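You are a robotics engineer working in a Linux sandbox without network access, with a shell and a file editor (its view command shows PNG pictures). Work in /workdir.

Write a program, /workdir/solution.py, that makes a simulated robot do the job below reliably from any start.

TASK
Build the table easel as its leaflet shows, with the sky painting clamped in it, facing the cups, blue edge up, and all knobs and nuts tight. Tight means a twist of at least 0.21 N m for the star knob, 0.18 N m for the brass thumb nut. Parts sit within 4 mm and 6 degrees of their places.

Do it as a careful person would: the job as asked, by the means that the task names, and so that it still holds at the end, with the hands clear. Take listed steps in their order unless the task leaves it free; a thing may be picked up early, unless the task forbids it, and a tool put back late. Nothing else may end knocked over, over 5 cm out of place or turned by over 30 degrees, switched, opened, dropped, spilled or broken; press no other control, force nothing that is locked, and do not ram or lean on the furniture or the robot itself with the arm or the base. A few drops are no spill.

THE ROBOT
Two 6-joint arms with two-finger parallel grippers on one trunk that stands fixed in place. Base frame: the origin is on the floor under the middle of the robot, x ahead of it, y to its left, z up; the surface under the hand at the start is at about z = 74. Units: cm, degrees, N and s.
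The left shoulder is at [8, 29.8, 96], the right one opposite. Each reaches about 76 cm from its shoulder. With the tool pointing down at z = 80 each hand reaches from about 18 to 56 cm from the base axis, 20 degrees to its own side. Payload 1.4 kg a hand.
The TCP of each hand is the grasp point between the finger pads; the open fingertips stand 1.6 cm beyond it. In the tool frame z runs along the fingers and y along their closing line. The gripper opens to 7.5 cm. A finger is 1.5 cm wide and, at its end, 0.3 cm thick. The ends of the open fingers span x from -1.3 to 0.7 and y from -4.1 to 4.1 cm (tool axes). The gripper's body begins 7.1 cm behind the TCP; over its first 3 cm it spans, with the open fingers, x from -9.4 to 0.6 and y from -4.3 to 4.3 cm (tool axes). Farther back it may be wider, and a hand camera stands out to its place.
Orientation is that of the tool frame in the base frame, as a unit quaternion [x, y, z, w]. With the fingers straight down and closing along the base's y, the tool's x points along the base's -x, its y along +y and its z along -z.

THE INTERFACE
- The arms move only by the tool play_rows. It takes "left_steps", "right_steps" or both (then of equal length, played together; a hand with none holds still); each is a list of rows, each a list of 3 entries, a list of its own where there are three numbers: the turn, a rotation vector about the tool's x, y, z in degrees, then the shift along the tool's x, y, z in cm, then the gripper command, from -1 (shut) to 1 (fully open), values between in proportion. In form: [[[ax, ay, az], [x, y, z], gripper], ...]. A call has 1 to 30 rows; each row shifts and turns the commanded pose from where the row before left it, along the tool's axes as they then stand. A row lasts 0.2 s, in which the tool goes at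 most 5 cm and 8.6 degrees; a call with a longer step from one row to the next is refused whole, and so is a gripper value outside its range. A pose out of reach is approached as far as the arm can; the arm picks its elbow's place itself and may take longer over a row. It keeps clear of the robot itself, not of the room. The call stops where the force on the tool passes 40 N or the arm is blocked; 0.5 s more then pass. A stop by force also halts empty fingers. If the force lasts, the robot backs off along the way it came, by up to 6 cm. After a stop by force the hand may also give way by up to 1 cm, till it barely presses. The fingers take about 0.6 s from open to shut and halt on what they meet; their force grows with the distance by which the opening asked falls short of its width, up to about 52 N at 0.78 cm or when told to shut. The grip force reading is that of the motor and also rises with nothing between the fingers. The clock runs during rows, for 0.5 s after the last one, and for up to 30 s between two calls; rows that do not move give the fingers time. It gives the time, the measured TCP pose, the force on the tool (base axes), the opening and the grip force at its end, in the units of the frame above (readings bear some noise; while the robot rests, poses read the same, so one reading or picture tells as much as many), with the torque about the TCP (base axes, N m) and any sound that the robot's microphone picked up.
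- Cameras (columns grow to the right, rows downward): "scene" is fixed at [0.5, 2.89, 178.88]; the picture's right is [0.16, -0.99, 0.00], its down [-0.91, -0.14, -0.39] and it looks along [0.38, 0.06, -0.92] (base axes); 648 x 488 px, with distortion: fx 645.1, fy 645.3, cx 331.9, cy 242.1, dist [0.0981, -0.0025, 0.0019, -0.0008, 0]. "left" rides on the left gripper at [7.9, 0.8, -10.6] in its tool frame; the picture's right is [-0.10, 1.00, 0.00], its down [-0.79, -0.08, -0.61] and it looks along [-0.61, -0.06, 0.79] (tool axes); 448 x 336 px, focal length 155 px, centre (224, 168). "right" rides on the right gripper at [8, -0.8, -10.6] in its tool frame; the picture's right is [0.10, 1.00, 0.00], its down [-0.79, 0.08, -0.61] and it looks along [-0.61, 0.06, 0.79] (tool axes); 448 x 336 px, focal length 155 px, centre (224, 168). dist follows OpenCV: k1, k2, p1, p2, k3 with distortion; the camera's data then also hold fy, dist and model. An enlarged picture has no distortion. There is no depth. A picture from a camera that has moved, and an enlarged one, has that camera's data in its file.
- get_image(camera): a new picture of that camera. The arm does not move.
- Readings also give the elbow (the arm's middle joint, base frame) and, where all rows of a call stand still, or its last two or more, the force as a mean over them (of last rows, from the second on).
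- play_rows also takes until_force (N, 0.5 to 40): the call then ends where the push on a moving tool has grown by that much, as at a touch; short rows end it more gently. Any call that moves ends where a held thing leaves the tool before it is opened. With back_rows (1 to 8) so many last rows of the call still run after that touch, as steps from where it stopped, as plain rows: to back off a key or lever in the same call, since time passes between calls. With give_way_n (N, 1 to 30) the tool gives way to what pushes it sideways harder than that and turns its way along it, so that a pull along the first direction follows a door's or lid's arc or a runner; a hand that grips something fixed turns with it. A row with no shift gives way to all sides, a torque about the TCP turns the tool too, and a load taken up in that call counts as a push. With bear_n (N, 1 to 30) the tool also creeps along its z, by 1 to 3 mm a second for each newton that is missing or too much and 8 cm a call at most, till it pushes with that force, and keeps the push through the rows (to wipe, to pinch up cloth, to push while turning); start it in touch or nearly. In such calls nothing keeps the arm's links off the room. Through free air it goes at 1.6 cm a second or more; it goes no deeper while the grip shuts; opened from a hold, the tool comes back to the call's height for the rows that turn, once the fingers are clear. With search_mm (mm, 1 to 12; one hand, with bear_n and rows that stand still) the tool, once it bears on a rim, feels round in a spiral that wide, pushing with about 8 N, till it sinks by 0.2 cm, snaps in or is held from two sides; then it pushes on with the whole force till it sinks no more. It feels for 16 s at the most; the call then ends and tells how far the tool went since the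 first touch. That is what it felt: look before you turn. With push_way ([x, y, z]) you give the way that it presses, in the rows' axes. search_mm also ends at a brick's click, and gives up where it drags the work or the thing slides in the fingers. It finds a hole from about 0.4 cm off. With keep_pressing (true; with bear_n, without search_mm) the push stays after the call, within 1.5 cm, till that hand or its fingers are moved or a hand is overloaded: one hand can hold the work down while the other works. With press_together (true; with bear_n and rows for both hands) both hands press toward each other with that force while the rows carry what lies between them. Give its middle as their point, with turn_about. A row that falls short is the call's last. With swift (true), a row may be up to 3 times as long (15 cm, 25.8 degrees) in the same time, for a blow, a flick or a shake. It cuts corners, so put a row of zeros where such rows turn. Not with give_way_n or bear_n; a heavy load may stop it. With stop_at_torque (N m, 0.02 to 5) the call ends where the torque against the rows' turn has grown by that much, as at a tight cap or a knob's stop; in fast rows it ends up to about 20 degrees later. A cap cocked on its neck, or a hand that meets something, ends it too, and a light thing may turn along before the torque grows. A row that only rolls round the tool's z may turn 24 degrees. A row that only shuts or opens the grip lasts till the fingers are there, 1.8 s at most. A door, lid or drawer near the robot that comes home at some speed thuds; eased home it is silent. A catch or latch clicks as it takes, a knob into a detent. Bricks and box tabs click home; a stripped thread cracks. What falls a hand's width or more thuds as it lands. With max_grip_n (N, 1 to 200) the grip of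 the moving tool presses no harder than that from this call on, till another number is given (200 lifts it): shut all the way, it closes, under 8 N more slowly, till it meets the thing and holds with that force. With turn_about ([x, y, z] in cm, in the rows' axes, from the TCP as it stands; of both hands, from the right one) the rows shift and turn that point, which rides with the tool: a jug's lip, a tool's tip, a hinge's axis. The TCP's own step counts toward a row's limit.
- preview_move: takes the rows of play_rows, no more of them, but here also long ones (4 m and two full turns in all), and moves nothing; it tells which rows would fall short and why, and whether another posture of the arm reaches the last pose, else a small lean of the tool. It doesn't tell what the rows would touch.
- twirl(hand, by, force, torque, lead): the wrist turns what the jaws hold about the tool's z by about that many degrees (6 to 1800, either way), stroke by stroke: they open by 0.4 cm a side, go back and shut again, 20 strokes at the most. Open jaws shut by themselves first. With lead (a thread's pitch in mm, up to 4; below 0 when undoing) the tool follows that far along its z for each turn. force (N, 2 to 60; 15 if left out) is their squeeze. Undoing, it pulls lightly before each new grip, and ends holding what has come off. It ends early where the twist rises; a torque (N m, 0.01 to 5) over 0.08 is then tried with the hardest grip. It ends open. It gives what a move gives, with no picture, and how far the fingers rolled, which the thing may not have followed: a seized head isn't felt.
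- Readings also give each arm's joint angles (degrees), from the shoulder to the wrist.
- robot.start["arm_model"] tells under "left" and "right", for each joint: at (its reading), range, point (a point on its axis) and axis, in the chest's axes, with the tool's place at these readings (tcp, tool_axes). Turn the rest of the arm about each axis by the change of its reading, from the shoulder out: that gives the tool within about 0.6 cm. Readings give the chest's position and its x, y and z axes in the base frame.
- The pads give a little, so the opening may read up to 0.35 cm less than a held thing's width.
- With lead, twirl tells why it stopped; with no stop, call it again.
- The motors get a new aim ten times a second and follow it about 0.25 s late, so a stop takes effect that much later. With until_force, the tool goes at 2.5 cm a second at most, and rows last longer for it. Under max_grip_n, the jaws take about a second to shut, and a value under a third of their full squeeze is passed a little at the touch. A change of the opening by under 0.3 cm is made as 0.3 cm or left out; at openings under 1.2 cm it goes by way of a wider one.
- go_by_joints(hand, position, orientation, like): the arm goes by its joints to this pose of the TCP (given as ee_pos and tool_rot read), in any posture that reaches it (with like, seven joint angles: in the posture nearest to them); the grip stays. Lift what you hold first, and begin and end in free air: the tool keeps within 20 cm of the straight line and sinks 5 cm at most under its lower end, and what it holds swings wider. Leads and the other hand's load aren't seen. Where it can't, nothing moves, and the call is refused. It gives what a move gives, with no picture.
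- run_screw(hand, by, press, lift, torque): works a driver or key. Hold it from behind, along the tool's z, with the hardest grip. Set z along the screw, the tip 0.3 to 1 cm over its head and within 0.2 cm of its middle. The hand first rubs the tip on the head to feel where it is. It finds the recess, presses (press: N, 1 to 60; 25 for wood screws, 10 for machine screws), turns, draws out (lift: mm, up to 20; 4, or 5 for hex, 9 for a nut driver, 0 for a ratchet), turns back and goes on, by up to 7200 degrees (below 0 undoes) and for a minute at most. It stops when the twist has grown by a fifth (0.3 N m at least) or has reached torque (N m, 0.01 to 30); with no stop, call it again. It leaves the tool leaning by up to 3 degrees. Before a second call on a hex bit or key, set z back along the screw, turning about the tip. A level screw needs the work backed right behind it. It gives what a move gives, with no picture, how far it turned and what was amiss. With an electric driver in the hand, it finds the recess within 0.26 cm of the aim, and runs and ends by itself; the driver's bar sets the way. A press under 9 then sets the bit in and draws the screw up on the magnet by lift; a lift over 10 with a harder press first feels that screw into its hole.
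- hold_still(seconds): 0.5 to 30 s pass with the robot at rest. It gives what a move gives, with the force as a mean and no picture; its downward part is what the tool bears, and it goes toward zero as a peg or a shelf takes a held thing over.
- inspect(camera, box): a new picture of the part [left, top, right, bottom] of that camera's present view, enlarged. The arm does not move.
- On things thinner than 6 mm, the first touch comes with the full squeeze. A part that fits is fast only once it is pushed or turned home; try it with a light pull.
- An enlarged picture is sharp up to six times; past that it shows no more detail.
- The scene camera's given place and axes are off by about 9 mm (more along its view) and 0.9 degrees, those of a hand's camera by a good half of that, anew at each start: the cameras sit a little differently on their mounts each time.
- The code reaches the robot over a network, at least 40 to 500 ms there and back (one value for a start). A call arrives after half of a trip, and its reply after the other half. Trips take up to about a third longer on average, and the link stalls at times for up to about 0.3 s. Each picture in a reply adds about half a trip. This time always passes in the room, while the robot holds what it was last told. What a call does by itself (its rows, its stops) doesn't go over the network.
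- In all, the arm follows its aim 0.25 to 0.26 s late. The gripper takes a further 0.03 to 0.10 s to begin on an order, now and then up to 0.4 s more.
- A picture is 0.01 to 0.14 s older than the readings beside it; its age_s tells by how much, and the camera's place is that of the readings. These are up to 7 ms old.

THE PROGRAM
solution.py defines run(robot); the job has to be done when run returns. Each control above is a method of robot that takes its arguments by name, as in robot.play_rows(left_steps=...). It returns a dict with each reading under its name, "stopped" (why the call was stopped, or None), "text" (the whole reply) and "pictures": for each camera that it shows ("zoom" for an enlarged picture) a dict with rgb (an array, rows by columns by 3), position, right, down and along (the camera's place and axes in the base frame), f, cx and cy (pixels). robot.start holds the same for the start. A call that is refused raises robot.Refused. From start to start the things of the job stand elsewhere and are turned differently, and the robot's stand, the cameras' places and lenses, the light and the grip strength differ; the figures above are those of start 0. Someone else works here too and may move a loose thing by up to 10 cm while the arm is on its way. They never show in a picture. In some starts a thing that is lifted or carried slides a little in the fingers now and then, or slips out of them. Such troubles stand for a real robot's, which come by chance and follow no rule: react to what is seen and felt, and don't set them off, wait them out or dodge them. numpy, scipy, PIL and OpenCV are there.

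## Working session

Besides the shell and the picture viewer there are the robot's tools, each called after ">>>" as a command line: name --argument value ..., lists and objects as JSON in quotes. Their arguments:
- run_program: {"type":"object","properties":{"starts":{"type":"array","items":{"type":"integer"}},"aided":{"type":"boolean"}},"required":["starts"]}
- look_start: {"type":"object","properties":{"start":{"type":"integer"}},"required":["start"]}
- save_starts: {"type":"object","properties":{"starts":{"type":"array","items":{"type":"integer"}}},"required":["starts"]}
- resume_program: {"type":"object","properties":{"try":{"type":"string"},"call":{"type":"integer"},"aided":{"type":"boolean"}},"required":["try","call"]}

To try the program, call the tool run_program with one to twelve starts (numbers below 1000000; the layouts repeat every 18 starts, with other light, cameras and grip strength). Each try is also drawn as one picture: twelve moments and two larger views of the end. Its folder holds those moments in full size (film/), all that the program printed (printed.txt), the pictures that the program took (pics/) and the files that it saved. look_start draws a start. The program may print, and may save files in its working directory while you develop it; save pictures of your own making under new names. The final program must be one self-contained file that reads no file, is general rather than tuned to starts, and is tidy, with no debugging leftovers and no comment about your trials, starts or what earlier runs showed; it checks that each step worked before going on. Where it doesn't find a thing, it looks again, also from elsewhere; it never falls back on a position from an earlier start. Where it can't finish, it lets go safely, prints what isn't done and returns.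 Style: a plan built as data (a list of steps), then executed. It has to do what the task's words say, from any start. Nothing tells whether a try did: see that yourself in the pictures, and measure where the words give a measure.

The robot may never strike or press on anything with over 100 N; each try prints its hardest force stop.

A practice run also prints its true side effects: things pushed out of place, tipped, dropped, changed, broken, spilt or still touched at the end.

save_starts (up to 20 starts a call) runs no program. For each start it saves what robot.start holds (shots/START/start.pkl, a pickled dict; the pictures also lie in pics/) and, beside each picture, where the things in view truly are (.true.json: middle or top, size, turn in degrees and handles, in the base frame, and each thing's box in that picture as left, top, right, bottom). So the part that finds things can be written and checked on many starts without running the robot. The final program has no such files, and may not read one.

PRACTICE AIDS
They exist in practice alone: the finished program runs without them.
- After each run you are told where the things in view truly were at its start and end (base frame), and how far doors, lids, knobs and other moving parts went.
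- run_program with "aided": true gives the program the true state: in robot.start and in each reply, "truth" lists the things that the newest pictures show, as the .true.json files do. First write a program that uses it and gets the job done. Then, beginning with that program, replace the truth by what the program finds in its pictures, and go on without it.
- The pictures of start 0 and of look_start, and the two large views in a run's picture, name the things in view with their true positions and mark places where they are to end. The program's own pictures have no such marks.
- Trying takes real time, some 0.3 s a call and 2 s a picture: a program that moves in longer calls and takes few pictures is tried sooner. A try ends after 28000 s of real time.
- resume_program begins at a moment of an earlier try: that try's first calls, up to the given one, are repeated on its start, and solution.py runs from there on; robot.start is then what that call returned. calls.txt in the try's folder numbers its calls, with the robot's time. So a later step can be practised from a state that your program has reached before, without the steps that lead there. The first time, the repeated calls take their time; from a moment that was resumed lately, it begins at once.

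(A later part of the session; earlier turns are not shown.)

```bash
cd /workdir && cat src/l_build.py src/z_run.py
```

```text
# ---------------------------------------------------------------- putting the easel together

# A seat: the part's pose in the base's axes, the way out, how far out the part first meets its mate, how far it is
# pushed at the first try, how far out it stays till it is screwed down, and the uprights that it hangs on.
Seat = collections.namedtuple("Seat", "kind pose way depth bite rest posts")
FOOT = BOARD + BEAM - SOCKET
PEG_Z = FOOT + CROSS_HOLE
LEDGE_Z = PEG_Z + 0.7
CANVAS_Z = LEDGE_Z + LEDGE
CLAMP_Z = CANVAS_Z + 12.3
RAIL_Z = FOOT + POST_TOP
TIP_Z = FOOT + POST_TIP
SEATS = {"foot beam": Seat("beam", shift(0, STUD_Y, BOARD), Z, STUD_TOP - BOARD, 0.8, 0, ()),
         "ledge": Seat("ledge", shift(0, STUD_Y - LEDGE_Y, LEDGE_Z), Z, TIP_Z - LEDGE_Z, 3.6, 0, (-1, 1)),
         "painting": Seat("painting", shift(0, STUD_Y - 1.85, CANVAS_Z), Z, 1.8, 0.8, 0, (-1, 1)),
         "top clamp": Seat("clamp", shift(0, STUD_Y - CLAMP_Y, CLAMP_Z), Z, TIP_Z - CLAMP_Z, 4.0, 0, (-1, 1)),
         "head rail": Seat("rail", shift(0, STUD_Y, RAIL_Z), Z, TIP_Z - RAIL_Z, 0.8, 0, (-1, 1))}
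for hand, sign in (("left", -1), ("right", 1)):
    SEATS |= {hand + " knob": Seat("knob", shift(sign * STUD_X, STUD_Y, BOARD + BEAM), Z, STUD_TOP - BOARD - BEAM, 0.95, 0.75, ()),
              hand + " upright": Seat("upright", shift(sign * POST_X, STUD_Y, FOOT), Z, SOCKET, 0.8, 0, ()),
              hand + " peg": Seat("peg", shift(sign * POST_X, STUD_Y + PEG_SHANK - 0.9, PEG_Z) @ turn(X, 90), -Y, PEG_SHANK, 0.8, 0, (sign,)),
              hand + " nut": Seat("nut", shift(sign * POST_X, STUD_Y, RAIL_Z + 1.2), Z, TIP_Z - RAIL_Z - 1.08, 0.72, 0.6, (sign,)),
              hand + " cup": Seat("cup", shift(sign * WELL_X, WELL_Y, BOARD - WELL_DEPTH), Z, WELL_DEPTH, 0.8, 0, ())}
POSTS = {-1: "left upright", 1: "right upright"}
# Where to try for the way in, toward the shoulder and sideways.
TRIALS = np.array([(0, 0), (0.1, 0), (0, 0), (0.03, 0.1), (0.03, -0.1), (-0.1, 0), (0.14, 0.1), (0.14, -0.1), (0.2, 0),
                   (-0.08, 0.12), (-0.08, -0.12), (0, 0.2), (0, -0.2), (-0.2, 0)])
MOUTH = {"knob": 3.0, "nut": 2.5, "peg": 2.5, "upright": 3.0, "cup": 3.5}
WIGGLES = {"peg": (0.25, 0.15, 0), "upright": (0.05, 0.05, 1.5)}
SINKS = {"upright": 2.0}
SHORT = {"upright": 0.18, "nut": 0.2}
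WATCHED = ("upright", "peg", "cup")
PRESS = {"ledge": [(x, -2.3, 3.97) for x in (0, -3, 3)], "clamp": [(0, CLAMP_Y, 2.3)], "cup": [apply(T, (2.1, 0, 3.4)) for T in ROUND[::2]]}
HOPELESS = 80.0
TWIST = {"knob": 0.27, "nut": 0.25}
SWAYING = ("upright", "peg", "ledge", "painting", "clamp", "rail", "nut")


def way_in(seat, base):
    """The offsets through which a part comes to its seat."""
    return np.array([shift(*(base[:3, :3] @ seat.way * out)) for out in np.linspace(seat.depth + 1.2, seat.rest, 3 + int(seat.depth / 5))])


class Builder(Carrier):
    """Sets the parts into their seats."""

    def __init__(self, robot):
        super().__init__(robot)
        self.seated = {}

    def site(self, seat, out=0.0):
        """Where the seat's part belongs when it is this far out of its seat, going by how its bearers truly stand."""
        T = shift(*(seat.way * out)) @ seat.pose
        if seat.kind == "upright":
            return self.base.T @ shift(*(self.seated["foot beam"].local - SEATS["foot beam"].pose)[:2, 3]) @ T
        height = min(T[2, 3] - FOOT, POST_TIP)
        posts = [(k, self.seated[POSTS[k]]) for k in seat.posts if POSTS[k] in self.seated]
        if posts:
            off = np.array([apply(post.local, (0, 0, height)) - (k * POST_X, STUD_Y, FOOT + height) for k, post in posts])
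            yaw = math.degrees((off[1, 1] - off[0, 1]) / (2 * POST_X)) if len(off) == 2 else wrap(heading(posts[0][1].local), 180)
            T = shift(*off.mean(0)) @ turn(Z, yaw, (np.mean(seat.posts) * POST_X, STUD_Y, 0)) @ T
        return self.base.T @ T

    def out_of(self, seat, part):
        return float((inv(self.base.T)[:3, :3] @ (part.T - self.site(seat))[:3, 3]) @ seat.way)

    def puts(self, seat, obstacles):
        return options(self.arms, seat.kind, self.site(seat), way_in(seat, self.base.T), obstacles)

    def fallen(self, part):
        if part not in self.seated.values():
            return super().fallen(part)
        part.attach(self.base)
        raise Trouble("the fingers slid off the %s" % part.kind)

    def jolt(self, size=1.0):
        """The easel may have slid, and its uprights swayed with all that they bear, under a touch."""
        self.doubt.widen(self.base, size * LYING * (1.5, 0.4, 0.4))
        sway, size = {}, min(size, 1)
        for thing in self.seated.values():
            if thing.kind in SWAYING:
                height, post = thing.local[2, 3] - FOOT, thing.kind == "upright"
                sway[thing] = size * math.radians(0.7) * np.array([(1, 0), (0, post), (0, 0), (0, height), (-height, 0), (0, 0)])
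                own = play((0.5, 0.5, 0.3)) * (0.3 if "top clamp" in self.seated else 1) if post else play((0.6, 0.3, 0.2), 0.03)
                self.doubt.widen(thing, size * own)
        self.doubt.widen_together(sway)

    # -- making room

    def fitting(self, seats):
        """For each seat, the tool poses of each grasp (in the base's axes) with which the hand has room on the easel."""
        ghosts, fits = [ghost(thing.kind, inv(self.base.T) @ thing.T) for thing in self.things if self.base in thing.chain()], []
        for seat in seats:
            handling, fit = HANDLING[seat.kind], {}
            for held in handling.grasps:
                points, pad = self.arms[0].outline(held.opening)
                runs = way_in(seat, np.eye(4)) @ seat.pose @ handling.turns[:, None] @ held.pose
                fit[held] = runs[[clearance(np.vstack([apply(T, points) for T in run]), ghosts, np.tile(pad, len(run)), -0.6) > 0
                                  for run in runs]][:, [0, -1]]
            fits.append({held: runs for held, runs in fit.items() if len(runs)})
            ghosts.append(ghost(seat.kind, seat.pose))
        return fits

    def plan_place(self, seats):
        """The pick and put that stand the easel best for the work that is left, and the puts of the loose parts in the way there."""
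        parts = {kind: iter(self.loose(kind)) for kind in HANDLING}
        parts = [next(parts[seat.kind]) for seat in seats]
        picks = [self.picks(part, parts + self.fixtures) for part in parts]
        here, holds = self.base.T, self.picks(self.base, self.fixed_things())
        spots = np.array([on_table(x, y, yaw) for x in range(32, 45, 2) for y in range(-8, 27, 2) for yaw in range(-130, -49, 10)])
        spots = np.r_[[here], spots[self.free_spots(self.base, spots, self.fixtures, 1.5)]]
        crowd = np.array([~self.free_spots(self.base, spots, [part], 1.5) for part in parts]).T & (np.arange(len(spots)) > 0)[:, None]
        moves = 5 + crowd @ [RELAY[part.kind] + 30 * (not found) for part, found in zip(parts, picks)]
        totals = moves + 2 * np.min([np.full(len(spots), np.inf)] + [ease(*key, "base", spots, LIFT)[:, 0] for key in holds], 0)
        totals[0] = moves[0] = 0
        far = 1.5 * np.maximum(0, spots[:, 0, 3] - 41)
        totals, moves = totals + far, moves + far

        def fetching(seat, key, found, ghosts=()):
            free = key in found and (not ghosts or found[key].room(ghosts) > 0.5)
            handed_over = seat.kind in ("ledge", "upright") and not any(arm is key[0] for arm, _ in found)
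            return key[1].cost + min(found[key].cost if free else math.inf, RELAY[seat.kind] + 20 * handed_over)

        for seat, found, fit in zip(seats, picks, self.fitting(seats)):
            totals += np.min([np.full(len(spots), HOPELESS)] + [fetching(seat, (arm, held), found) + strain(arm, spots[:, None, None] @ runs).min(1)
                                                                for arm in self.arms for held, runs in fit.items()], 0)
        best = (math.inf, (None, None), {})
        for _ in range(25):
            k = totals.argmin()
            if totals[k] > best[0] - 3:
                break
            blockers = list(itertools.compress(parts, crowd[k]))
            others = [part for part in parts if part not in blockers]
            cost, *move = best_pair(holds, options(self.arms, "base", spots[k], LIFT, others + self.fixtures)) if k else (0, None, None)
            cost += moves[k]
            ghosts = [ghost(thing.kind, spots[k] @ inv(here) @ thing.T) for thing in self.things if self.base in thing.chain()]
            wishes = {}
            for seat, part, found in zip(seats, parts, picks):
                if cost < best[0]:
                    others = [other for other in others if other is not part]
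                    puts = options(self.arms, seat.kind, spots[k] @ seat.pose, way_in(seat, spots[k]), others + ghosts + self.fixtures)
                    cost += min([HOPELESS] + [put.cost + fetching(seat, key, found, ghosts) for key, put in puts.items()])
                    ghosts.append(ghost(seat.kind, spots[k] @ seat.pose))
                    wishes[part] = puts
            note("place", fmt(spots[k]), round(totals[k], 1), round(cost, 1), [part.kind for part in blockers])
            if cost < best[0] and all(self.plan_stow(part, move, spots[k])[0] for part in blockers):
                best = (cost, move, {part: wishes[part] for part in blockers})
            totals[np.r_[k == 0, np.abs(spots[1:] - spots[k])[:, :2].max(1) @ (10, 0, 0, 1) < 3]] = np.inf
        return best[1:]

    def gather(self):
        """Bring the parts that lie under the stand or too far off to where a hand can take them."""
        for part in self.parts:
            for _ in range(8):
                farther = Body(part.kind, part.shape, shift(0.7 * (part.T[0, 3] > MIDWAY and not is_small(part))) @ part.T)
                if part.parent or self.picks(farther, self.fixtures) or not self.free_up(part):
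                    break

    def face_easel(self, names):
        """Stand the easel where the hands can get at these seats."""
        move, blockers = self.plan_place([SEATS[name] for name in names])
        for part, puts in blockers.items():
            pick, put = self.plan_stow(part, move, move[1].pose, puts)
            if pick is None:
                raise Trouble("the %s can't be moved out of the easel's way" % part.kind)
            self.shift_part(part, pick, put)
        if move[0]:
            self.shift_part(self.base, *move)

    def lay_ready(self, names):
        """Lay out afresh those parts that could not go straight from where they lie into these seats."""
        parts, ghosts, used, spared = {kind: iter(self.loose(kind)) for kind in HANDLING}, [], [], []
        for seat in (SEATS[name] for name in names):
            part = next(parts[seat.kind])
            then = self.fixed_things(used + [part]) + ghosts
            puts = self.puts(seat, then)
            direct = best_pair(self.picks(part, then), puts)[0]
            if direct > RELAY[seat.kind]:
                cost, pick, put = self.plan_relay(part, puts, self.fixed_things(), then, spared)
                note("relay", seat.kind, round(direct, 1), round(cost, 1))
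                if cost + RELAY[seat.kind] - 2 < direct:
                    self.shift_part(part, pick, put)
            spared += [option for option in best_pair(self.picks(part, then), puts)[1:] if option]
            ghosts.append(ghost(seat.kind, self.site(seat)))
            used.append(part)

    def fetch(self, seat):
        """Take hold of a part in a way that will serve at the seat; returns the hold that it is to have there."""
        for _ in range(8):
            parts = [arm.load for arm in self.arms if arm.load] or self.loose(seat.kind)
            now, puts = self.fixed_things(), {part: self.puts(seat, self.fixed_things([part])) for part in parts}
            cost, pick, put, part = min((best_pair(self.picks(part, now), puts[part]) + (part,) for part in parts), key=lambda item: item[0])
            if pick:
                note("choose", seat.kind, round(cost, 1), pick.arm.side, HANDLING[seat.kind].grasps.index(pick.grasp))
                self.pick(part, pick)
                return put
            if not any(self.bring_on(part, seat, puts[part]) for part in sorted(parts, key=lambda part: not self.picks(part, now))):
                break
        raise Trouble("no hand can bring the %s to its seat" % seat.kind)

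    def bring_on(self, part, seat, puts):
        """Do something for a part that can't go straight from where it is to the seat; tells whether it did."""
        now = self.fixed_things()
        picks = self.picks(part, now)
        idle = {arm for arm, _ in puts} - {arm for arm, _ in picks}
        for wish, margin in itertools.product((puts, any_hold(idle, part.kind)), MARGINS):
            _, pick, put = self.plan_relay(part, wish, now, now, margin=margin)
            if pick:
                self.shift_part(part, pick, put)
                return True
        return (puts and not picks and self.free_up(part)
                or self.make_way(part, lambda others: best_pair(self.picks(part, others), self.puts(seat, others))[1:], None))

    # -- fitting

    def insert(self, arm, seat, spin):
        """Bring the held part to its seat, find the way in and push it on till it may be let go."""
        part, wiggle = arm.load, WIGGLES.get(seat.kind)

        def goal(out):
            return self.site(seat, out) @ shift(*trial) @ spin

        def look(jolt=0.0):
            self.jolt(jolt)
            self.doubt.widen(part, jolt * play((0, 6 if seat.kind == "cup" else 1, 0), 0.02))
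            mouth = box_corners(*both(MOUTH.get(seat.kind, 4.0), self.site(seat, seat.depth)[:3, 3]))
            near = seat.kind in MOUTH and self.other(arm).watching
            self.look(arm, mouth if seat.kind in MOUTH else None, self.base, afar=mouth if near else np.r_[mouth, reach_of(part, 1.5)])
            note("seen", round(self.out_of(seat, part), 2), fmt(inv(goal(0)) @ part.T), fmt(self.base.T))
            return self.out_of(seat, part)

        def enter():
            self.close_in(arm, lambda: goal(seat.depth + 0.35) @ inv(part.local), look, 0.1)
            self.feed(arm, goal, seat.depth + 0.35, inside, *((26, wiggle) if wiggle else (10 + int(3 * seat.bite),)))
            note("entry", trial, inside, self.out_of(seat, part), fmt(inv(goal(0)) @ part.T))
            deep = look(1.0) < max(inside, seat.rest) + (0.45 if wiggle else 0.3)
            return deep and np.linalg.norm((inv(self.site(seat)) @ part.T)[:2, 3]) < (0.55 if is_small(part) else 0.8)

        def back_out(far):
            far = max(0, seat.depth + far - self.out_of(seat, part))
            self.glide(arm, shift(*(self.base.T[:3, :3] @ seat.way * far)) @ arm.tool.T, 0.6)

        trial, inside = TRIALS[0], seat.depth - seat.bite
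        # The wrist is soft: what it sets on a rim slides away from the shoulder, so some parts are aimed a little short.
        x, y = unit(apply(inv(self.site(seat)), shoulder(arm.side))[:2])
        trials = (TRIALS + (SHORT.get(seat.kind, 0), 0)) @ [(x, y), (-y, x)]
        self.park(self.other(arm))
        self.travel(arm, goal(seat.depth + 1.2) @ inv(part.local))
        if seat.kind in WATCHED:
            self.watch(arm, self.site(seat, seat.depth)[:3, 3])
        look(0.3)
        try:
            if gap_between(part.T, goal(seat.depth + 1.2))[0] > 0.6:
                self.close_in(arm, lambda: goal(seat.depth + 1.2) @ inv(part.local), look, 0.3, 1)
            for trial in trials:
                if enter():
                    break
                back_out(0.6)
                if not self.other(arm).watching:
                    self.watch(arm, self.site(seat, seat.depth)[:3, 3])
            else:
                raise Trouble("the %s does not go in" % part.kind)
        except Trouble:
            if arm.load:
                back_out(1.5)
            raise
        trial, out, stalls = TRIALS[0], self.out_of(seat, part), 0
        seen, last = out, SINKS.get(seat.kind, seat.rest)
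        while out > last + 0.2 and stalls < (8 if seat.kind == "peg" else 3):
            stop = out - 1.3 if out > last + 1.6 else last - 0.2
            self.feed(arm, goal, out, stop, *((24, np.multiply(0.7, wiggle)) if wiggle else (8,)))
            note("down", round(stop, 2), fmt(inv(goal(0)) @ part.T))
            stalled = self.out_of(seat, part) > max(stop, last) + 0.45
            out, stalls = stop, stalls + (stalled or stop < last)
            if stalled or stop < last or stop < seen - 5 or seat.kind == "peg":
                out = seen = look(0.5)
                if stop < last and out < last + {"peg": 0.2, "clamp": 0.95, "upright": 0.5}.get(seat.kind, 0.35):
                    break

    def mount(self, name):
        """Fetch a part and leave it in the named seat."""
        seat = SEATS[name]
        if name not in self.seated:
            put = self.fetch(seat)
            arm, part = put.arm, put.arm.load
            spin = min(HANDLING[seat.kind].turns, key=lambda T: gap_between(self.site(seat) @ T, put.pose)[1])
            try:
                self.insert(arm, seat, spin)
            except Lost as lost:
                if lost.body is not part or np.linalg.norm((part.T - self.site(seat))[:2, 3]) > 1:
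                    raise
                # It has slipped right over its seat, so it may have dropped home.
                arm.load = part
                part.place(self.site(seat, seat.rest))
            if seat.kind == "upright":
                self.release(arm, self.base, self.site(seat) @ spin, play(1, 0.03))
            else:
                tilts = (4, 4, 0) if seat.kind == "cup" else (1.2, 0.5, 0.5)
                self.release(arm, self.base, self.site(seat, self.out_of(seat, part)) @ spin, play(tilts, (0.08, 0.08, 0.2)))
            self.jolt(0.5)
            self.seated[name] = part
            self.withdraw(arm)
            self.verify(arm, name)
            if seat.kind == "upright" and not self.bottomed(arm, part):
                self.poke(part, [(0, 0, POST_TIP)], Z, 0.15)
        self.snug(seat, self.seated[name])

    def verify(self, arm, name):
        """See that a part is in its seat, at need from a second side too; if it is not, it counts as loose again."""
        part = self.seated[name]
        for again in (False, True):
            if again:
                self.doubt.widen(part, play(2, 0.2))
                self.watch(arm, part.T[:3, 3])
            views = self.look(arm, close_up(part), self.base, afar=reach_of(part, 3))
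            note("seated", name, fmt(inv(self.site(SEATS[name])) @ part.T), self.confirmed(views, part), truths(self, part.kind))
            if self.confirmed(views, part) > 0.45 - 0.07 * again:
                return
        del self.seated[name]
        raise Lost(self.fallen(part))

    def bottomed(self, arm, post):
        """Whether an upright's cross hole shows where it is when the foot stands on the socket's bottom."""
        hole = Body("hole", CROSS_RINGS, np.eye(4), post)
        share = self.supports([self.shoot(arm, reach_of(hole, 2))], [hole])[hole]
        note("hole", share)
        return share[0] > 0.35

    def poke(self, part, points, side, far):
        """Push a part on the easel at one of these points from the given side of the base; returns the arm that did it."""
        normal = self.base.T[:3, :3] @ side
        touch = best_touch(self.arms, apply(part.T, points), normal, [-far * normal], self.fixed_things([part]), part)
        if touch is None:
            raise Trouble("no finger can get at the %s" % part.kind)
        self.touch(part, touch, normal, [-far * normal])
        return touch.arm

    def snug(self, seat, part):
        """See that a part which has been let go sits at the bottom of its seat, and coax it there if it doesn't."""
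        points = np.array(PRESS.get(seat.kind, [(0, 0, part.shape.corners[:, 2].max())]))
        for trial in range(6):
            proud = (apply(inv(self.site(seat, seat.rest)) @ part.T, points) - points)[:, 2]
            if proud.max() < 0.27:
                return
            if seat.kind == "clamp" and trial % 3 != 2:
                arm = self.poke(self.seated["painting"], [(x, -0.9, z) for z in (9.5, 8) for x in (0, -4, 4)], -Y, 0.9 + 0.15 * trial)
            else:
                arm = self.poke(part, points[proud > 0.8 * proud.max()], seat.way, proud.max() + 0.15)
            self.doubt.widen(part, np.c_[0.3 * np.r_[0, 0, 0, seat.way], play((4, 4, 0)) * (seat.kind == "cup")])
            self.jolt()
            self.look(arm, close_up(part), self.base)
            note("snug", round(self.out_of(seat, part), 2), truths(self, seat.kind))
        raise Trouble("the %s does not sit in its place" % part.kind)

    # -- screwing down

    def best_stroke(self, seat, part):
        """The arm, grasp and range of turn that serve best for turning a knob or nut on its stud."""
        best, obstacles, angles = (0, None), self.fixed_things([part]), np.arange(0, 360, 10)
        for arm, held in itertools.product(self.arms, HANDLING[part.kind].grasps):
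            tools = np.array([[self.site(seat, out) @ turn(Z, angle) @ held.pose for out in (seat.rest + 2.2, 0.1)] for angle in angles])
            free = np.isfinite(strain(arm, tools))
            for k in np.flatnonzero(free):
                qs = np.array([arm.joints_for(T, 1) for T in tools[k]])
                free[k] = np.all(slack(qs) > (2, 7)) and arm.room(qs, held.opening, obstacles) > 0.1
            for first in range(len(angles)):
                n = len(list(itertools.takewhile(bool, np.roll(free, -first))))
                span = min(10 * (n - 1), 170)
                worth = span / (1 + 0.15 * held.cost) + n / 10
                if span >= 30 and worth > best[0]:
                    middle = angles[first] + 5 * (n - 1)
                    best = (worth, (arm, held, middle + span / 2, middle - span / 2))
        if best[1] is None:
            raise Trouble("no hand can turn the %s" % part.kind)
        return best[1]

    def swing(self, arm, seat, G, outs, angles, degrees, **options):
        """Swing the tool, which is at G in a part's axes, about the seat's stud; tells whether it was stopped."""
        steps = np.linspace(0, 1, 2 + int(abs(angles[1] - angles[0]) / 10))
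        aims = [self.reading_for(arm, self.site(seat, np.interp(s, (0, 0.15, 1), outs)) @ turn(Z, np.interp(s, (0, 1), angles)) @ G)
                for s in steps]
        return self.play(arm, paced([arm.aim] + aims, 3.0, degrees), swift=degrees > 8, **options)

    def tighten(self, name):
        """Screw a knob or nut down, stroke by stroke, till the twist has stopped the hand twice running."""
        seat, part = SEATS[name], self.seated[name]
        arm, held, start, end = self.best_stroke(seat, part)
        note("stroke", arm.side, fmt(held.pose), start, end)

        def ready(up=0.0):
            return self.site(seat, self.out_of(seat, part) + up) @ turn(Z, start) @ held.pose

        self.spread(arm, held.opening)
        self.travel(arm, ready(2.0))
        self.look(arm, reach_of(part, 2), self.base)
        self.close_in(arm, ready, lambda: self.look(arm, reach_of(part, 3), self.base, False), 0.15, 1)
        stops, turned = 0, 0.0
        for _ in range(int(3600 / (start - end)) + 6):
            out, before = self.out_of(seat, part), heading(self.base.T)
            near = out < 0.2 or turned > 1650
            self.clasp(arm, part, held)
            press, drop = (0.3 if near else 0.0), (start - end) / 3200
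            stopped = self.swing(arm, seat, held.pose, (out, out - press, out - press - drop), (start, end),
                                 3.0 if stops else 5.0 if near else 13.0, stop_at_torque=TWIST[seat.kind] + 0.1 * (not near))
            reached = end + wrap(heading(inv(self.site(seat)) @ part.T) - end - 120) + 120
            turned += start - reached
            out = max(0.0, out - (start - reached) / 3200)
            self.release(arm, self.base, self.site(seat, out), play(0, (0.02, 0.02, 0.06)))
            self.jolt(0.4)
            self.swing(arm, seat, held.pose, (out, out, out), (reached, start), 18.0)
            self.look(arm, reach_of(part, 3), self.base, False)
            dragged = wrap(before - heading(self.base.T))
            note("turned", round(turned), round(start - reached), "out %.2f" % self.out_of(seat, part), "dragged %.1f" % dragged,
                 stopped and stopped[:70], fmt(inv(ready()) @ arm.tool.T), fmt(self.base.T))
            low = self.out_of(seat, part) < 0.25
            if low and (dragged > 5 or stopped and stops and start - reached < 35):
                note("tight", name, truths(self, seat.kind))
                return self.withdraw(arm)
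            stops = stops + 1 if stopped and low else 0
            if gap_between(arm.tool.T, ready())[0] > 0.15:
                self.settle(arm, ready(), close=0.15)
        self.withdraw(arm)
        raise Trouble("the %s does not get tight" % name)

    # -- ending

    def stand_clear(self):
        """Put down whatever is still held, and take the hands away."""
        for arm in self.arms:
            if arm.load:
                pick, put = self.plan_stow(arm.load, [])
                if pick is None:
                    raise Trouble("there is no place to put the %s down" % arm.load.kind)
                self.put_down(arm, put.pose)
        for arm in self.arms:
            self.draw_off(arm, arm.gap)
            self.park(arm)


# ---------------------------------------------------------------- the plan

UPPER_WORKS = ["right upright", "left upright", "right peg", "left peg", "ledge", "painting", "top clamp", "head rail",
               "left nut", "right nut", "left cup", "right cup"]
PLAN = [
    ("survey",),
    ("mount", "foot beam"),
    ("mount", "left knob"), ("tighten", "left knob"),
    ("mount", "right knob"), ("tighten", "right knob"),
    ("gather",), ("face_easel", UPPER_WORKS), ("gather",), ("lay_ready", UPPER_WORKS),
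    ("mount", "right upright"), ("mount", "left upright"),
    ("mount", "right peg"), ("mount", "left peg"),
    ("mount", "ledge"),
    ("mount", "painting"),
    ("mount", "top clamp"),
    ("mount", "head rail"),
    ("mount", "left nut"), ("tighten", "left nut"),
    ("mount", "right nut"), ("tighten", "right nut"),
    ("mount", "left cup"), ("mount", "right cup"),
    ("stand_clear",),
]
WORK = ("mount", "tighten")
TRIES = 8


def attempt(builder, step):
    """Carry out one step of the plan, with some new tries; returns what kept it from being done, if anything."""
    trouble = None
    for k in range(TRIES):
        try:
            if isinstance(trouble, Lost):
                builder.find_again(trouble.body)
            elif k % 3 == 2:
                builder.look_round()
            getattr(builder, step[0])(*step[1:])
            return None
        except (Trouble, ValueError, builder.robot.Refused) as error:
            trouble = error
            note("TROUBLE", step[0], error)
    return trouble


def run(robot):
    builder = begin(robot)
    for k, step in enumerate(PLAN):
        if not checkpoint(builder, k, step):
            continue
        trouble = attempt(builder, step)
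        if trouble:
            attempt(builder, PLAN[-1])
            print("Stopped, because %s. Not done: %s." % (trouble, "; ".join(" ".join(step) for step in PLAN[k:] if step[0] in WORK)))
            return
    print("The easel is built.")
```

```bash
cd /workdir && cat src/i_scout.py; sed -n 1,60p src/g_find.py; cat sub.py; cat mk.sh
```

```text
# ---------------------------------------------------------------- taking stock of the table

TILES = [box_corners((x, y, TABLE), (x + 32, y + 35, TABLE + 4)) for x in (13, 45) for y in (-45, -10, 25)]
TOURS = ((((31, 45, 96), 0, -10), ((33, 30, 95), -75, 5), ((42, 22, 97), -10, 15), ((31, 3, 95), 60, -10), ((38, 2, 96), -40, 10)),
         (((32, 38, 98), 60, 0), ((45, 38, 100), -30, 20), ((31, 16, 97), -80, -10), ((46, 8, 100), -15, 20), ((30, 20, 96), 0, -12)))
WATCHES = np.array([tool_at((0, 0, 0), yaw, pitch) for yaw in range(-150, 151, 15) for pitch in (-25, -10, 5, 20)])
GAZES = unit([(0, -0.55, 1), (-0.6, -0.4, 1), (0.6, -0.4, 1)])
KIT = ("base", "beam", "ledge", "clamp", "upright", "upright", "rail", "painting", "cup", "cup", "knob", "knob", "nut", "nut", "peg", "peg")
SURE, LIKELY = 0.8, 0.62


class Scout(Shop):
    """Finds the parts, and finds them again when they have been moved."""

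    def __init__(self, robot):
        super().__init__(robot)
        self.parts = [Body(kind, SHAPES[kind], np.eye(4)) for kind in KIT]
        self.base, self.clutter, self.unmoved, self.searches = self.parts[0], None, set(), collections.Counter()

    def park(self, arm, first=True):
        """Take an arm out of the way; the other one goes before it if it has to."""
        home = forward(arm.side, (90 * SIDE[arm.side], 0, 82, 75, 0, 0))
        if gap_between(arm.reading, home)[0] > 8:
            way = self.way_to(arm, home)
            if way is None and first:
                self.park(self.other(arm), False)
            self.travel(arm, home, way)

    def watch(self, arm, point):
        """Post the other hand where its camera sees the point from another side than this arm's does, if it can."""
        other, eye = self.other(arm), arm.camera.T[:3, 3]
        rays = WATCHES[:, :3, :3] @ other.camera.local[:3, :3] @ GAZES.T
        posts = [(abs(ray @ unit(point - eye)) + far / 50, shift(*(point - far * ray - T[:3, :3] @ other.camera.local[:3, 3])) @ T)
                 for T, some in zip(WATCHES, rays) for ray in some.T for far in (20, 25, 31, 38)]
        costs = np.array([cost for cost, _ in posts]) + strain(other, np.array([[T] for _, T in posts])) / 25
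        round_about = point + 1.4 * np.array([X, Y, -X, -Y, Z]) + 0.3 * Z
        screens = [body for body in self.obstacles(other, [arm.load]) if isinstance(body.shape, Shape)]
        for k in np.argsort(costs)[:min(400, np.isfinite(costs).sum())]:
            T, q = posts[k][1], other.joints_for(posts[k][1], 1)
            eye = (T @ other.camera.local)[:3, 3]
            if slack(q) > 3 and other.room([q], other.gap, self.obstacles(other), floor=TABLE + 1) > 2.7 and sum(np.any(
                    [body.shape.hides(apply(inv(body.T), eye), apply(inv(body.T), round_about), 0.05) for body in screens], 0)) < 2:
                note("watch", round(costs[k], 2), fmt(T), eye - point)
                self.travel(other, T)
                self.look(other)
                other.watching = True
                return

    def search(self, parts, sights, least, doubt):
        """Search the sights for those of the parts that are not known, and tell whether any was found."""
        known, failed = len(self.things), set()
        for part in parts:
            if part not in self.things and part.kind not in failed:
                merit = find(part, [], sights, self.things, self.rng)
                note("find", part.kind, round(float(merit), 2), fmt(part.T))
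                if merit < least:
                    failed.add(part.kind)
                else:
                    self.things.append(part)
                    self.doubt.reset(part, doubt)
        return len(self.things) > known

    def keep(self, views, marks=(), screens=()):
        self.study(views, self.things + list(marks))
        return [Sight(view, [body for body in self.screens() if body.kind in ("robot", "lens") or body in screens]) for view in views]

    def tour(self, stations):
        """Pictures of the table from the scene camera and from above; yields those of each place."""
        for arm in self.arms:
            self.park(arm)
        yield [self.shoot(None, tile) for tile in TILES]
        for arm in self.arms:
            k = SIDE[arm.side]
            for (x, y, z), yaw, pitch in stations if arm.load is None else ():
                T = tool_at((x, k * y, z), k * yaw, pitch)
                q = arm.joints_for(T)
                if slack(q) > 1 and arm.room([q], arm.gap, self.obstacles(arm)) > 2.2:
                    self.travel(arm, T)
                    yield [self.shoot(arm)]
            self.park(arm)

    def review(self, album):
        """Go through the pictures again, to learn the robot's errors afresh from all that is known by now."""
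        now, sights = self.reply, []
        self.distrust()
        for thing in self.things:
            self.doubt.reset(thing, LYING * (1, 0.3, 0.3))
        self.doubt.widen_together({thing: play(0, (2, 2, 0)) for thing in self.things})
        for arm in self.arms:
            self.study([view for _, views in album for view in views if view.camera is arm.camera], arm.fingers)
        for reply, views in album:
            self.read(reply)
            self.study(views, self.things)
        for reply, views in album:
            self.read(reply)
            sights += self.keep(views, self.fixtures[:1])
        self.read(now)
        return sights

    def survey(self):
        """Find all the parts, and map what else is on the table."""
        album = []
        for stations in TOURS:
            for views in self.tour(stations):
                album.append((self.reply, views))
                if self.search(self.parts[:8], self.keep(views), 0.92, LYING * (3, 2, 2)):
                    self.study(views, self.things)
            sights, self.things = self.review(album), []
            for least in (SURE, LIKELY):
                if self.search(self.parts, sights, least, LYING):
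                    sights = self.review(album)
            if len(self.things) == len(self.parts):
                self.clutter = Clutter(sights, self.things)
                self.fixtures[1:] = [Body("clutter", self.clutter, np.eye(4))]
                return
        raise Trouble("not found: " + ", ".join(part.kind for part in self.parts if part not in self.things))

    def look_round(self):
        """Look over the table afresh."""
        for thing in self.things:
            if thing.parent is None:
                self.doubt.widen(thing, LYING * (1.5, 0.5, 0.5))
        for views in self.tour(TOURS[0]):
            self.study(views, self.things)

    def find_again(self, body):
        """Look for a thing that has been moved, from more and more places; from still more, if it was sought before."""
        riders = [thing for thing in self.things if body in thing.chain()[1:]]
        others = [thing for thing in self.things if body not in thing.chain() and thing.chain()[-1].kind != "tool"]
        tall = [thing for thing in others if thing.bounds()[1][2] > TABLE + 6.5]
        was, sights = body.local, self.keep([self.shoot(arm) for arm in self.arms], screens=tall)
        self.searches[body] += 1
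        for stations, least in zip(TOURS, (SURE, LIKELY)):
            for views in self.tour(stations):
                sights += self.keep(views, screens=tall)
                if len(sights) < min(3 + 3 * self.searches[body], 14):
                    continue
                merit = find(body, riders, sights, others, self.rng, was)
                note("again", body.kind, round(float(merit), 2), fmt(body.T), fmt(was))
                if merit > least:
                    if gap_between(was, body.local)[0] < 0.6:
                        self.unmoved.add(body)
                    return self.doubt.reset(body, LYING * (1.5, 0.5, 0.5))
                body.local = was
        raise Trouble("the %s is nowhere to be seen" % body.kind)


# ---------------------------------------------------------------- finding things in pictures

# Tints are the logarithms of red / green, blue / green and green, less those of the mat: the usual ones and their spread.
MAT = [((0, 0, 0), (0.035, 0.05, 0.8))]
PALE_WOOD = [((0.28, -0.12, 0.05), (0.07, 0.1, 0.35))]
DARK_WOOD = [((0.32, -0.06, -0.5), (0.1, 0.1, 0.4))]
BRASS = [((0.3, -0.65, -0.3), (0.12, 0.25, 0.5)), ((0.12, -0.1, 0.35), (0.06, 0.2, 0.15))]
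BLACK = [((0.11, 0.11, -0.75), (0.06, 0.07, 0.4))]
STEEL = [((0.105, 0.1, -0.1), (0.04, 0.05, 0.8))]
WHITE = [((0.12, 0.11, 0.25), (0.05, 0.07, 0.3)), ((0.14, 0.09, 0.5), (0.08, 0.1, 0.2))]
Face = collections.namedtuple("Face", "tint height length width holes")
FACES = {"base": Face(PALE_WOOD, BOARD, 25, 14.5, [(x, STUD_Y, BOARD + 0.4) for x in both(STUD_X)]),
         "beam": Face(DARK_WOOD, BEAM, 24, 4, []),
         "ledge": Face(PALE_WOOD, LEDGE, 21, 5.6, [(x, LEDGE_Y + 0.3, LEDGE) for x in both(POST_X)]),
         "clamp": Face(DARK_WOOD, 2.3, 15, 5.8, [(x, CLAMP_Y + 0.3, 2.3) for x in both(POST_X)]),
         "upright": Face(PALE_WOOD, 1.8, 1.8, 23.6, [(0, -0.9, CROSS_HOLE)]),
         "rail": Face(PALE_WOOD, 1.2, 13.6, 2.4, []),
         "painting": Face(WHITE, 13.8, 18, 1.8, []),
         "cup": Face(STEEL, 3.0, 4.2, 4.2, []),
         "knob": Face(BLACK, 1.4, 3, 3, []),
         "nut": Face(BRASS, 1.4, 2.6, 2.6, []),
         "peg": Face(STEEL, 4.7, 1.3, 1.3, [])}
REST = {kind: np.eye(4) for kind in FACES} | {"upright": shift(0, -11.8, 0.9) @ turn(X, -90)}
# How a part may lie, the usual way first: the painting comes in a holder, and a peg may topple.
STANCES = {kind: [(face, REST[kind])] for kind, face in FACES.items()}
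STANCES["painting"].insert(0, (FACES["painting"], shift(z=0.8)))
STANCES["peg"].append((Face(STEEL, 1.2, 1.2, 4.6, []), shift(0, -2.7, 0.7) @ turn(X, -90)))
CELL = 0.4
AREA = np.stack(np.meshgrid(np.arange(10, 80, CELL), np.arange(-50, 62, CELL), indexing="ij"), -1)


def likeness(tints, usual):
    return np.max([np.exp(-0.5 * np.square((tints - np.float32(mean)) / np.float32(spread)).sum(-1)) for mean, spread in usual], 0)


class Sight(View):
    """A view that is kept for later, with its camera and the robot fixed as they stood."""

    def __init__(self, view, robot):
        self.__dict__.update(view.__dict__, camera=Body("camera", None, view.camera.T), charts={})
        self.robot = [body if body.shape is STAND else Body("robot", body.shape, body.T) for body in robot
                      if body.kind != "lens" or body.parent is not view.camera.parent]
        self.blind = self.cover(self.robot)
        levels = np.log(cv2.GaussianBlur(self.rgb, (0, 0), 0.8).astype(np.float32) + 6)
        self.tints = np.dstack([levels[..., 0] - levels[..., 1], levels[..., 2] - levels[..., 1], levels[..., 1]])
        green = self.tints[::3, ::3][(self.tints[::3, ::3] * (1, 1, -1) < (-0.05, -0.01, -4.3)).all(-1)]
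        self.tints -= np.median(green, 0) if len(green) > 200 else np.float32((-0.12, -0.1, 5.2))
        self.mat = likeness(self.tints, MAT)

    def cover(self, bodies):
        """The pixels in which these bodies hide the table, and a rim round them."""
        U = np.stack(np.meshgrid(*(np.arange(2, n, 4) for n in self.size)), -1)
        hidden = self.hidden(self.ground(U, TABLE).reshape(-1, 3), bodies).reshape(U.shape[:2])
        return cv2.resize(cv2.dilate(hidden.astype(np.uint8), np.ones((3, 3))), tuple(self.size), interpolation=cv2.INTER_NEAREST) > 0

    def sample(self, image, P):
        """What an image of this view has at the points, and how sharply it shows them: not at all where it doesn't."""
        Q = apply(inv(self.camera.T), P)
def sub(f,a,b):
    import glob
    p=glob.glob('/workdir/src/'+f+'*')[0]; s=open(p).read(); assert s.count(a)==1,(f,a,s.count(a)); open(p,'w').write(s.replace(a,b))
def cut(f,a,b,new):
    """replace from the start of a up to (not including) b"""
    import glob
    p=glob.glob('/workdir/src/'+f+'*')[0]; s=open(p).read(); assert s.count(a)==1,(f,a,s.count(a)); i=s.index(a); j=s.index(b,i+1) if b else len(s); open(p,'w').write(s[:i]+new+s[j:])
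#!/bin/bash
cd /workdir; { cat src/[a-y]_*.py dbg.py src/z_run.py; echo; echo "$1"; cat wrap.py; } > solution.py; python -m py_compile solution.py
```

```bash
cd /workdir && cp -r src bak/src_1700 && cat lg.sh; cat t36.py; cat t29.py; grep -n "STEP\|TROUBLE" runs/042_start153/log.txt | head -60
```

```text
#!/bin/bash
# lg.sh [run] [pattern to drop] : the log of a run, without plays and studies
d=$(ls -d /workdir/runs/${1:-*}* | tail -1); grep -vE "  (${2:-play|study})" $d/log.txt | cut -c1-${W:-200}
import sys,os,pickle,numpy as np,builtins
os.chdir('/workdir/tmp')
G={'__name__':'sol'}; exec(compile(open(os.environ.get('SRC','/workdir/solution.py')).read(),'solution.py','exec'),G); builtins._G=G
globals().update({k:v for k,v in G.items() if not k.startswith('__')})
def load(run,k):
    class U(pickle.Unpickler):
        def persistent_load(self,p): return None if p=='robot' else SHAPES[p]
    return U(open('/workdir/runs/%s/state_%d.pkl'%(run,k),'rb')).load()[1]
if __name__=='__main__':
  for run in ('037_start72','037_start61','037_start65'):
    W=load(run,1); part=W.loose('beam')[0]; print(run,fmt(part.T),fmt(W.fixtures[0].T))
    offsets = np.array([over(part, lift[2, 3]) for lift in LIFT]); obs=W.fixed_things([part]); puts=W.puts(SEATS['foot beam'],obs)
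    for arm in W.arms:
        for i,g in list(enumerate(HANDLING['beam'].grasps))[4:]:
            for T in TWO_WAYS:
                qs=[arm.joints_for(o@part.T@T@g.pose,1) for o in offsets]
                if slack(np.array(qs)).min()>-5: print(arm.side,i,(part.T@T@g.pose)[:3,3].round(1),'slack %.0f'%slack(np.array(qs)).min(),'own',[round(arm.room([q],7.5,[]),2) for q in qs],'stand %.2f'%arm.room(qs,7.5,W.fixtures[:1],own=False),'all %.2f'%arm.room(qs,7.5,obs,own=False),'strain %.1f'%strain(arm,offsets@part.T@T@g.pose),(arm,g) in puts)
import sys
sys.argv=sys.argv
from replay import *
import numpy as np
def rp(d,stop,src=None):
    d=os.path.abspath(d); code=open(src or d+'/solution.py').read(); os.makedirs('/workdir/tmp/replay',exist_ok=True); os.chdir('/workdir/tmp/replay')
    G={'__name__':'sol'}; exec(compile(code,'solution.py','exec'),G); G['Rec'].save=lambda *a:None; G['checkpoint']=lambda *a:True
    shoot=G['Shop'].shoot; G['SHOTS']=[]
    def keep(self,*a,**k): G['W']=self; v=shoot(self,*a,**k); G['SHOTS']=G['SHOTS'][-5:]+[v]; return v
    G['Shop'].shoot=keep
    return G
import pickle,builtins
def load(G,d,k,robot):
    builtins._G=G
    class U(pickle.Unpickler):
        def persistent_load(self,k): return robot if k=='robot' else G['SHAPES'][k]
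    return U(open('%s/state_%d.pkl'%(d,k),'rb')).load()
def resume(run,k,stop,src=None,patch=None):
    """replay run from step k till call stop"""
    d='/workdir/runs/'+run; G=rp(d,stop,src); R=Replay(d,10**9)
    import re; n0=int(re.search(r'#(\d+)',open(d+'/log.txt').read())[1]); R.n=n0
    c,w=load(G,d,k,R)
    while R.n<c: pickle.load(R.f); R.n+=1
    R.stop=stop; G['_C'][0]=c; G['W']=w
    if patch: patch(G)
    try:
        for step in G['PLAN'][k:]: G['attempt'](w,step)
    except End: pass
    os.chdir('/workdir'); return G
if __name__=='__main__':
    exec(open('/workdir/dev.py').read())
    ims=[]
    for run,stop in (('034_start54',35),('034_start56',34),('034_start62',34),('034_start63',34)):
        G=resume(run,1,stop); w=G['W']
        for v in G['SHOTS'][-2:]:
            arm=w.arms[0] if w.arms[0].reading[1,3]<45 else w.arms[1]
            im=draw(v,arm.fingers,w.screens(),2 if v.size[0]<500 else 1.4)
            ims.append(im)
        print(run,[ (a.side,fmt(inv(a.mount)@a.camera.local)) if 0 else untwist(inv(a.mount)@a.camera.local) for a in w.arms])
    sheet(ims[:2]+ims[2:8:2]+ims[3:4],cols=2)
1:   0 #0 STEP 0 survey  cpu 0 real 0
126:  72 #30 STEP 1 mount foot beam cpu 71 real 249
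176: 170 #69 STEP 2 mount left knob cpu 76 real 342
206: 209 #100 STEP 3 tighten left knob cpu 80 real 392
321: 418 #198 STEP 4 mount right knob cpu 86 real 638
365: 493 #243 STEP 5 tighten right knob cpu 93 real 722
474: 691 #335 STEP 6 gather  cpu 100 real 964
475: 691 #335 STEP 7 face_easel  cpu 101 real 965
529: 774 #359 STEP 8 gather  cpu 149 real 1114
530: 774 #359 STEP 9 lay_ready  cpu 150 real 1115
532: 774 #359 STEP 10 mount right upright cpu 155 real 1121
584: 859 #407 STEP 11 mount left upright cpu 163 real 1235
653: 969 #470 STEP 12 mount right peg cpu 174 real 1375
695:1046 #512 STEP 13 mount left peg cpu 185 real 1469
870:1323 #669 TROUBLE mount the peg does not sit in its place
945:1414 #743 TROUBLE mount the peg does not sit in its place
966:1466 #768 STEP 14 mount ledge cpu 257 real 1986
1244:1892 #993 TROUBLE mount the ledge does not go in
1431:2150 #1141 TROUBLE mount the ledge does not go in
1449:2194 #1161 TROUBLE mount the base is not where it was
1453:2206 #1165 TROUBLE mount the right arm was held up on its way
1460:2215 #1169 TROUBLE mount the base is not where it was
1464:2228 #1173 TROUBLE mount the right arm was held up on its way
1683:2559 #1346 TROUBLE mount the ledge does not go in
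1930:2949 #1545 TROUBLE mount the ledge does not go in
1931:2949 #1545 TROUBLE stand_clear a pose is out of the right arm's reach
1932:2949 #1545 TROUBLE stand_clear a pose is out of the right arm's reach
1950:3011 #1567 TROUBLE stand_clear the right hand falls short
```

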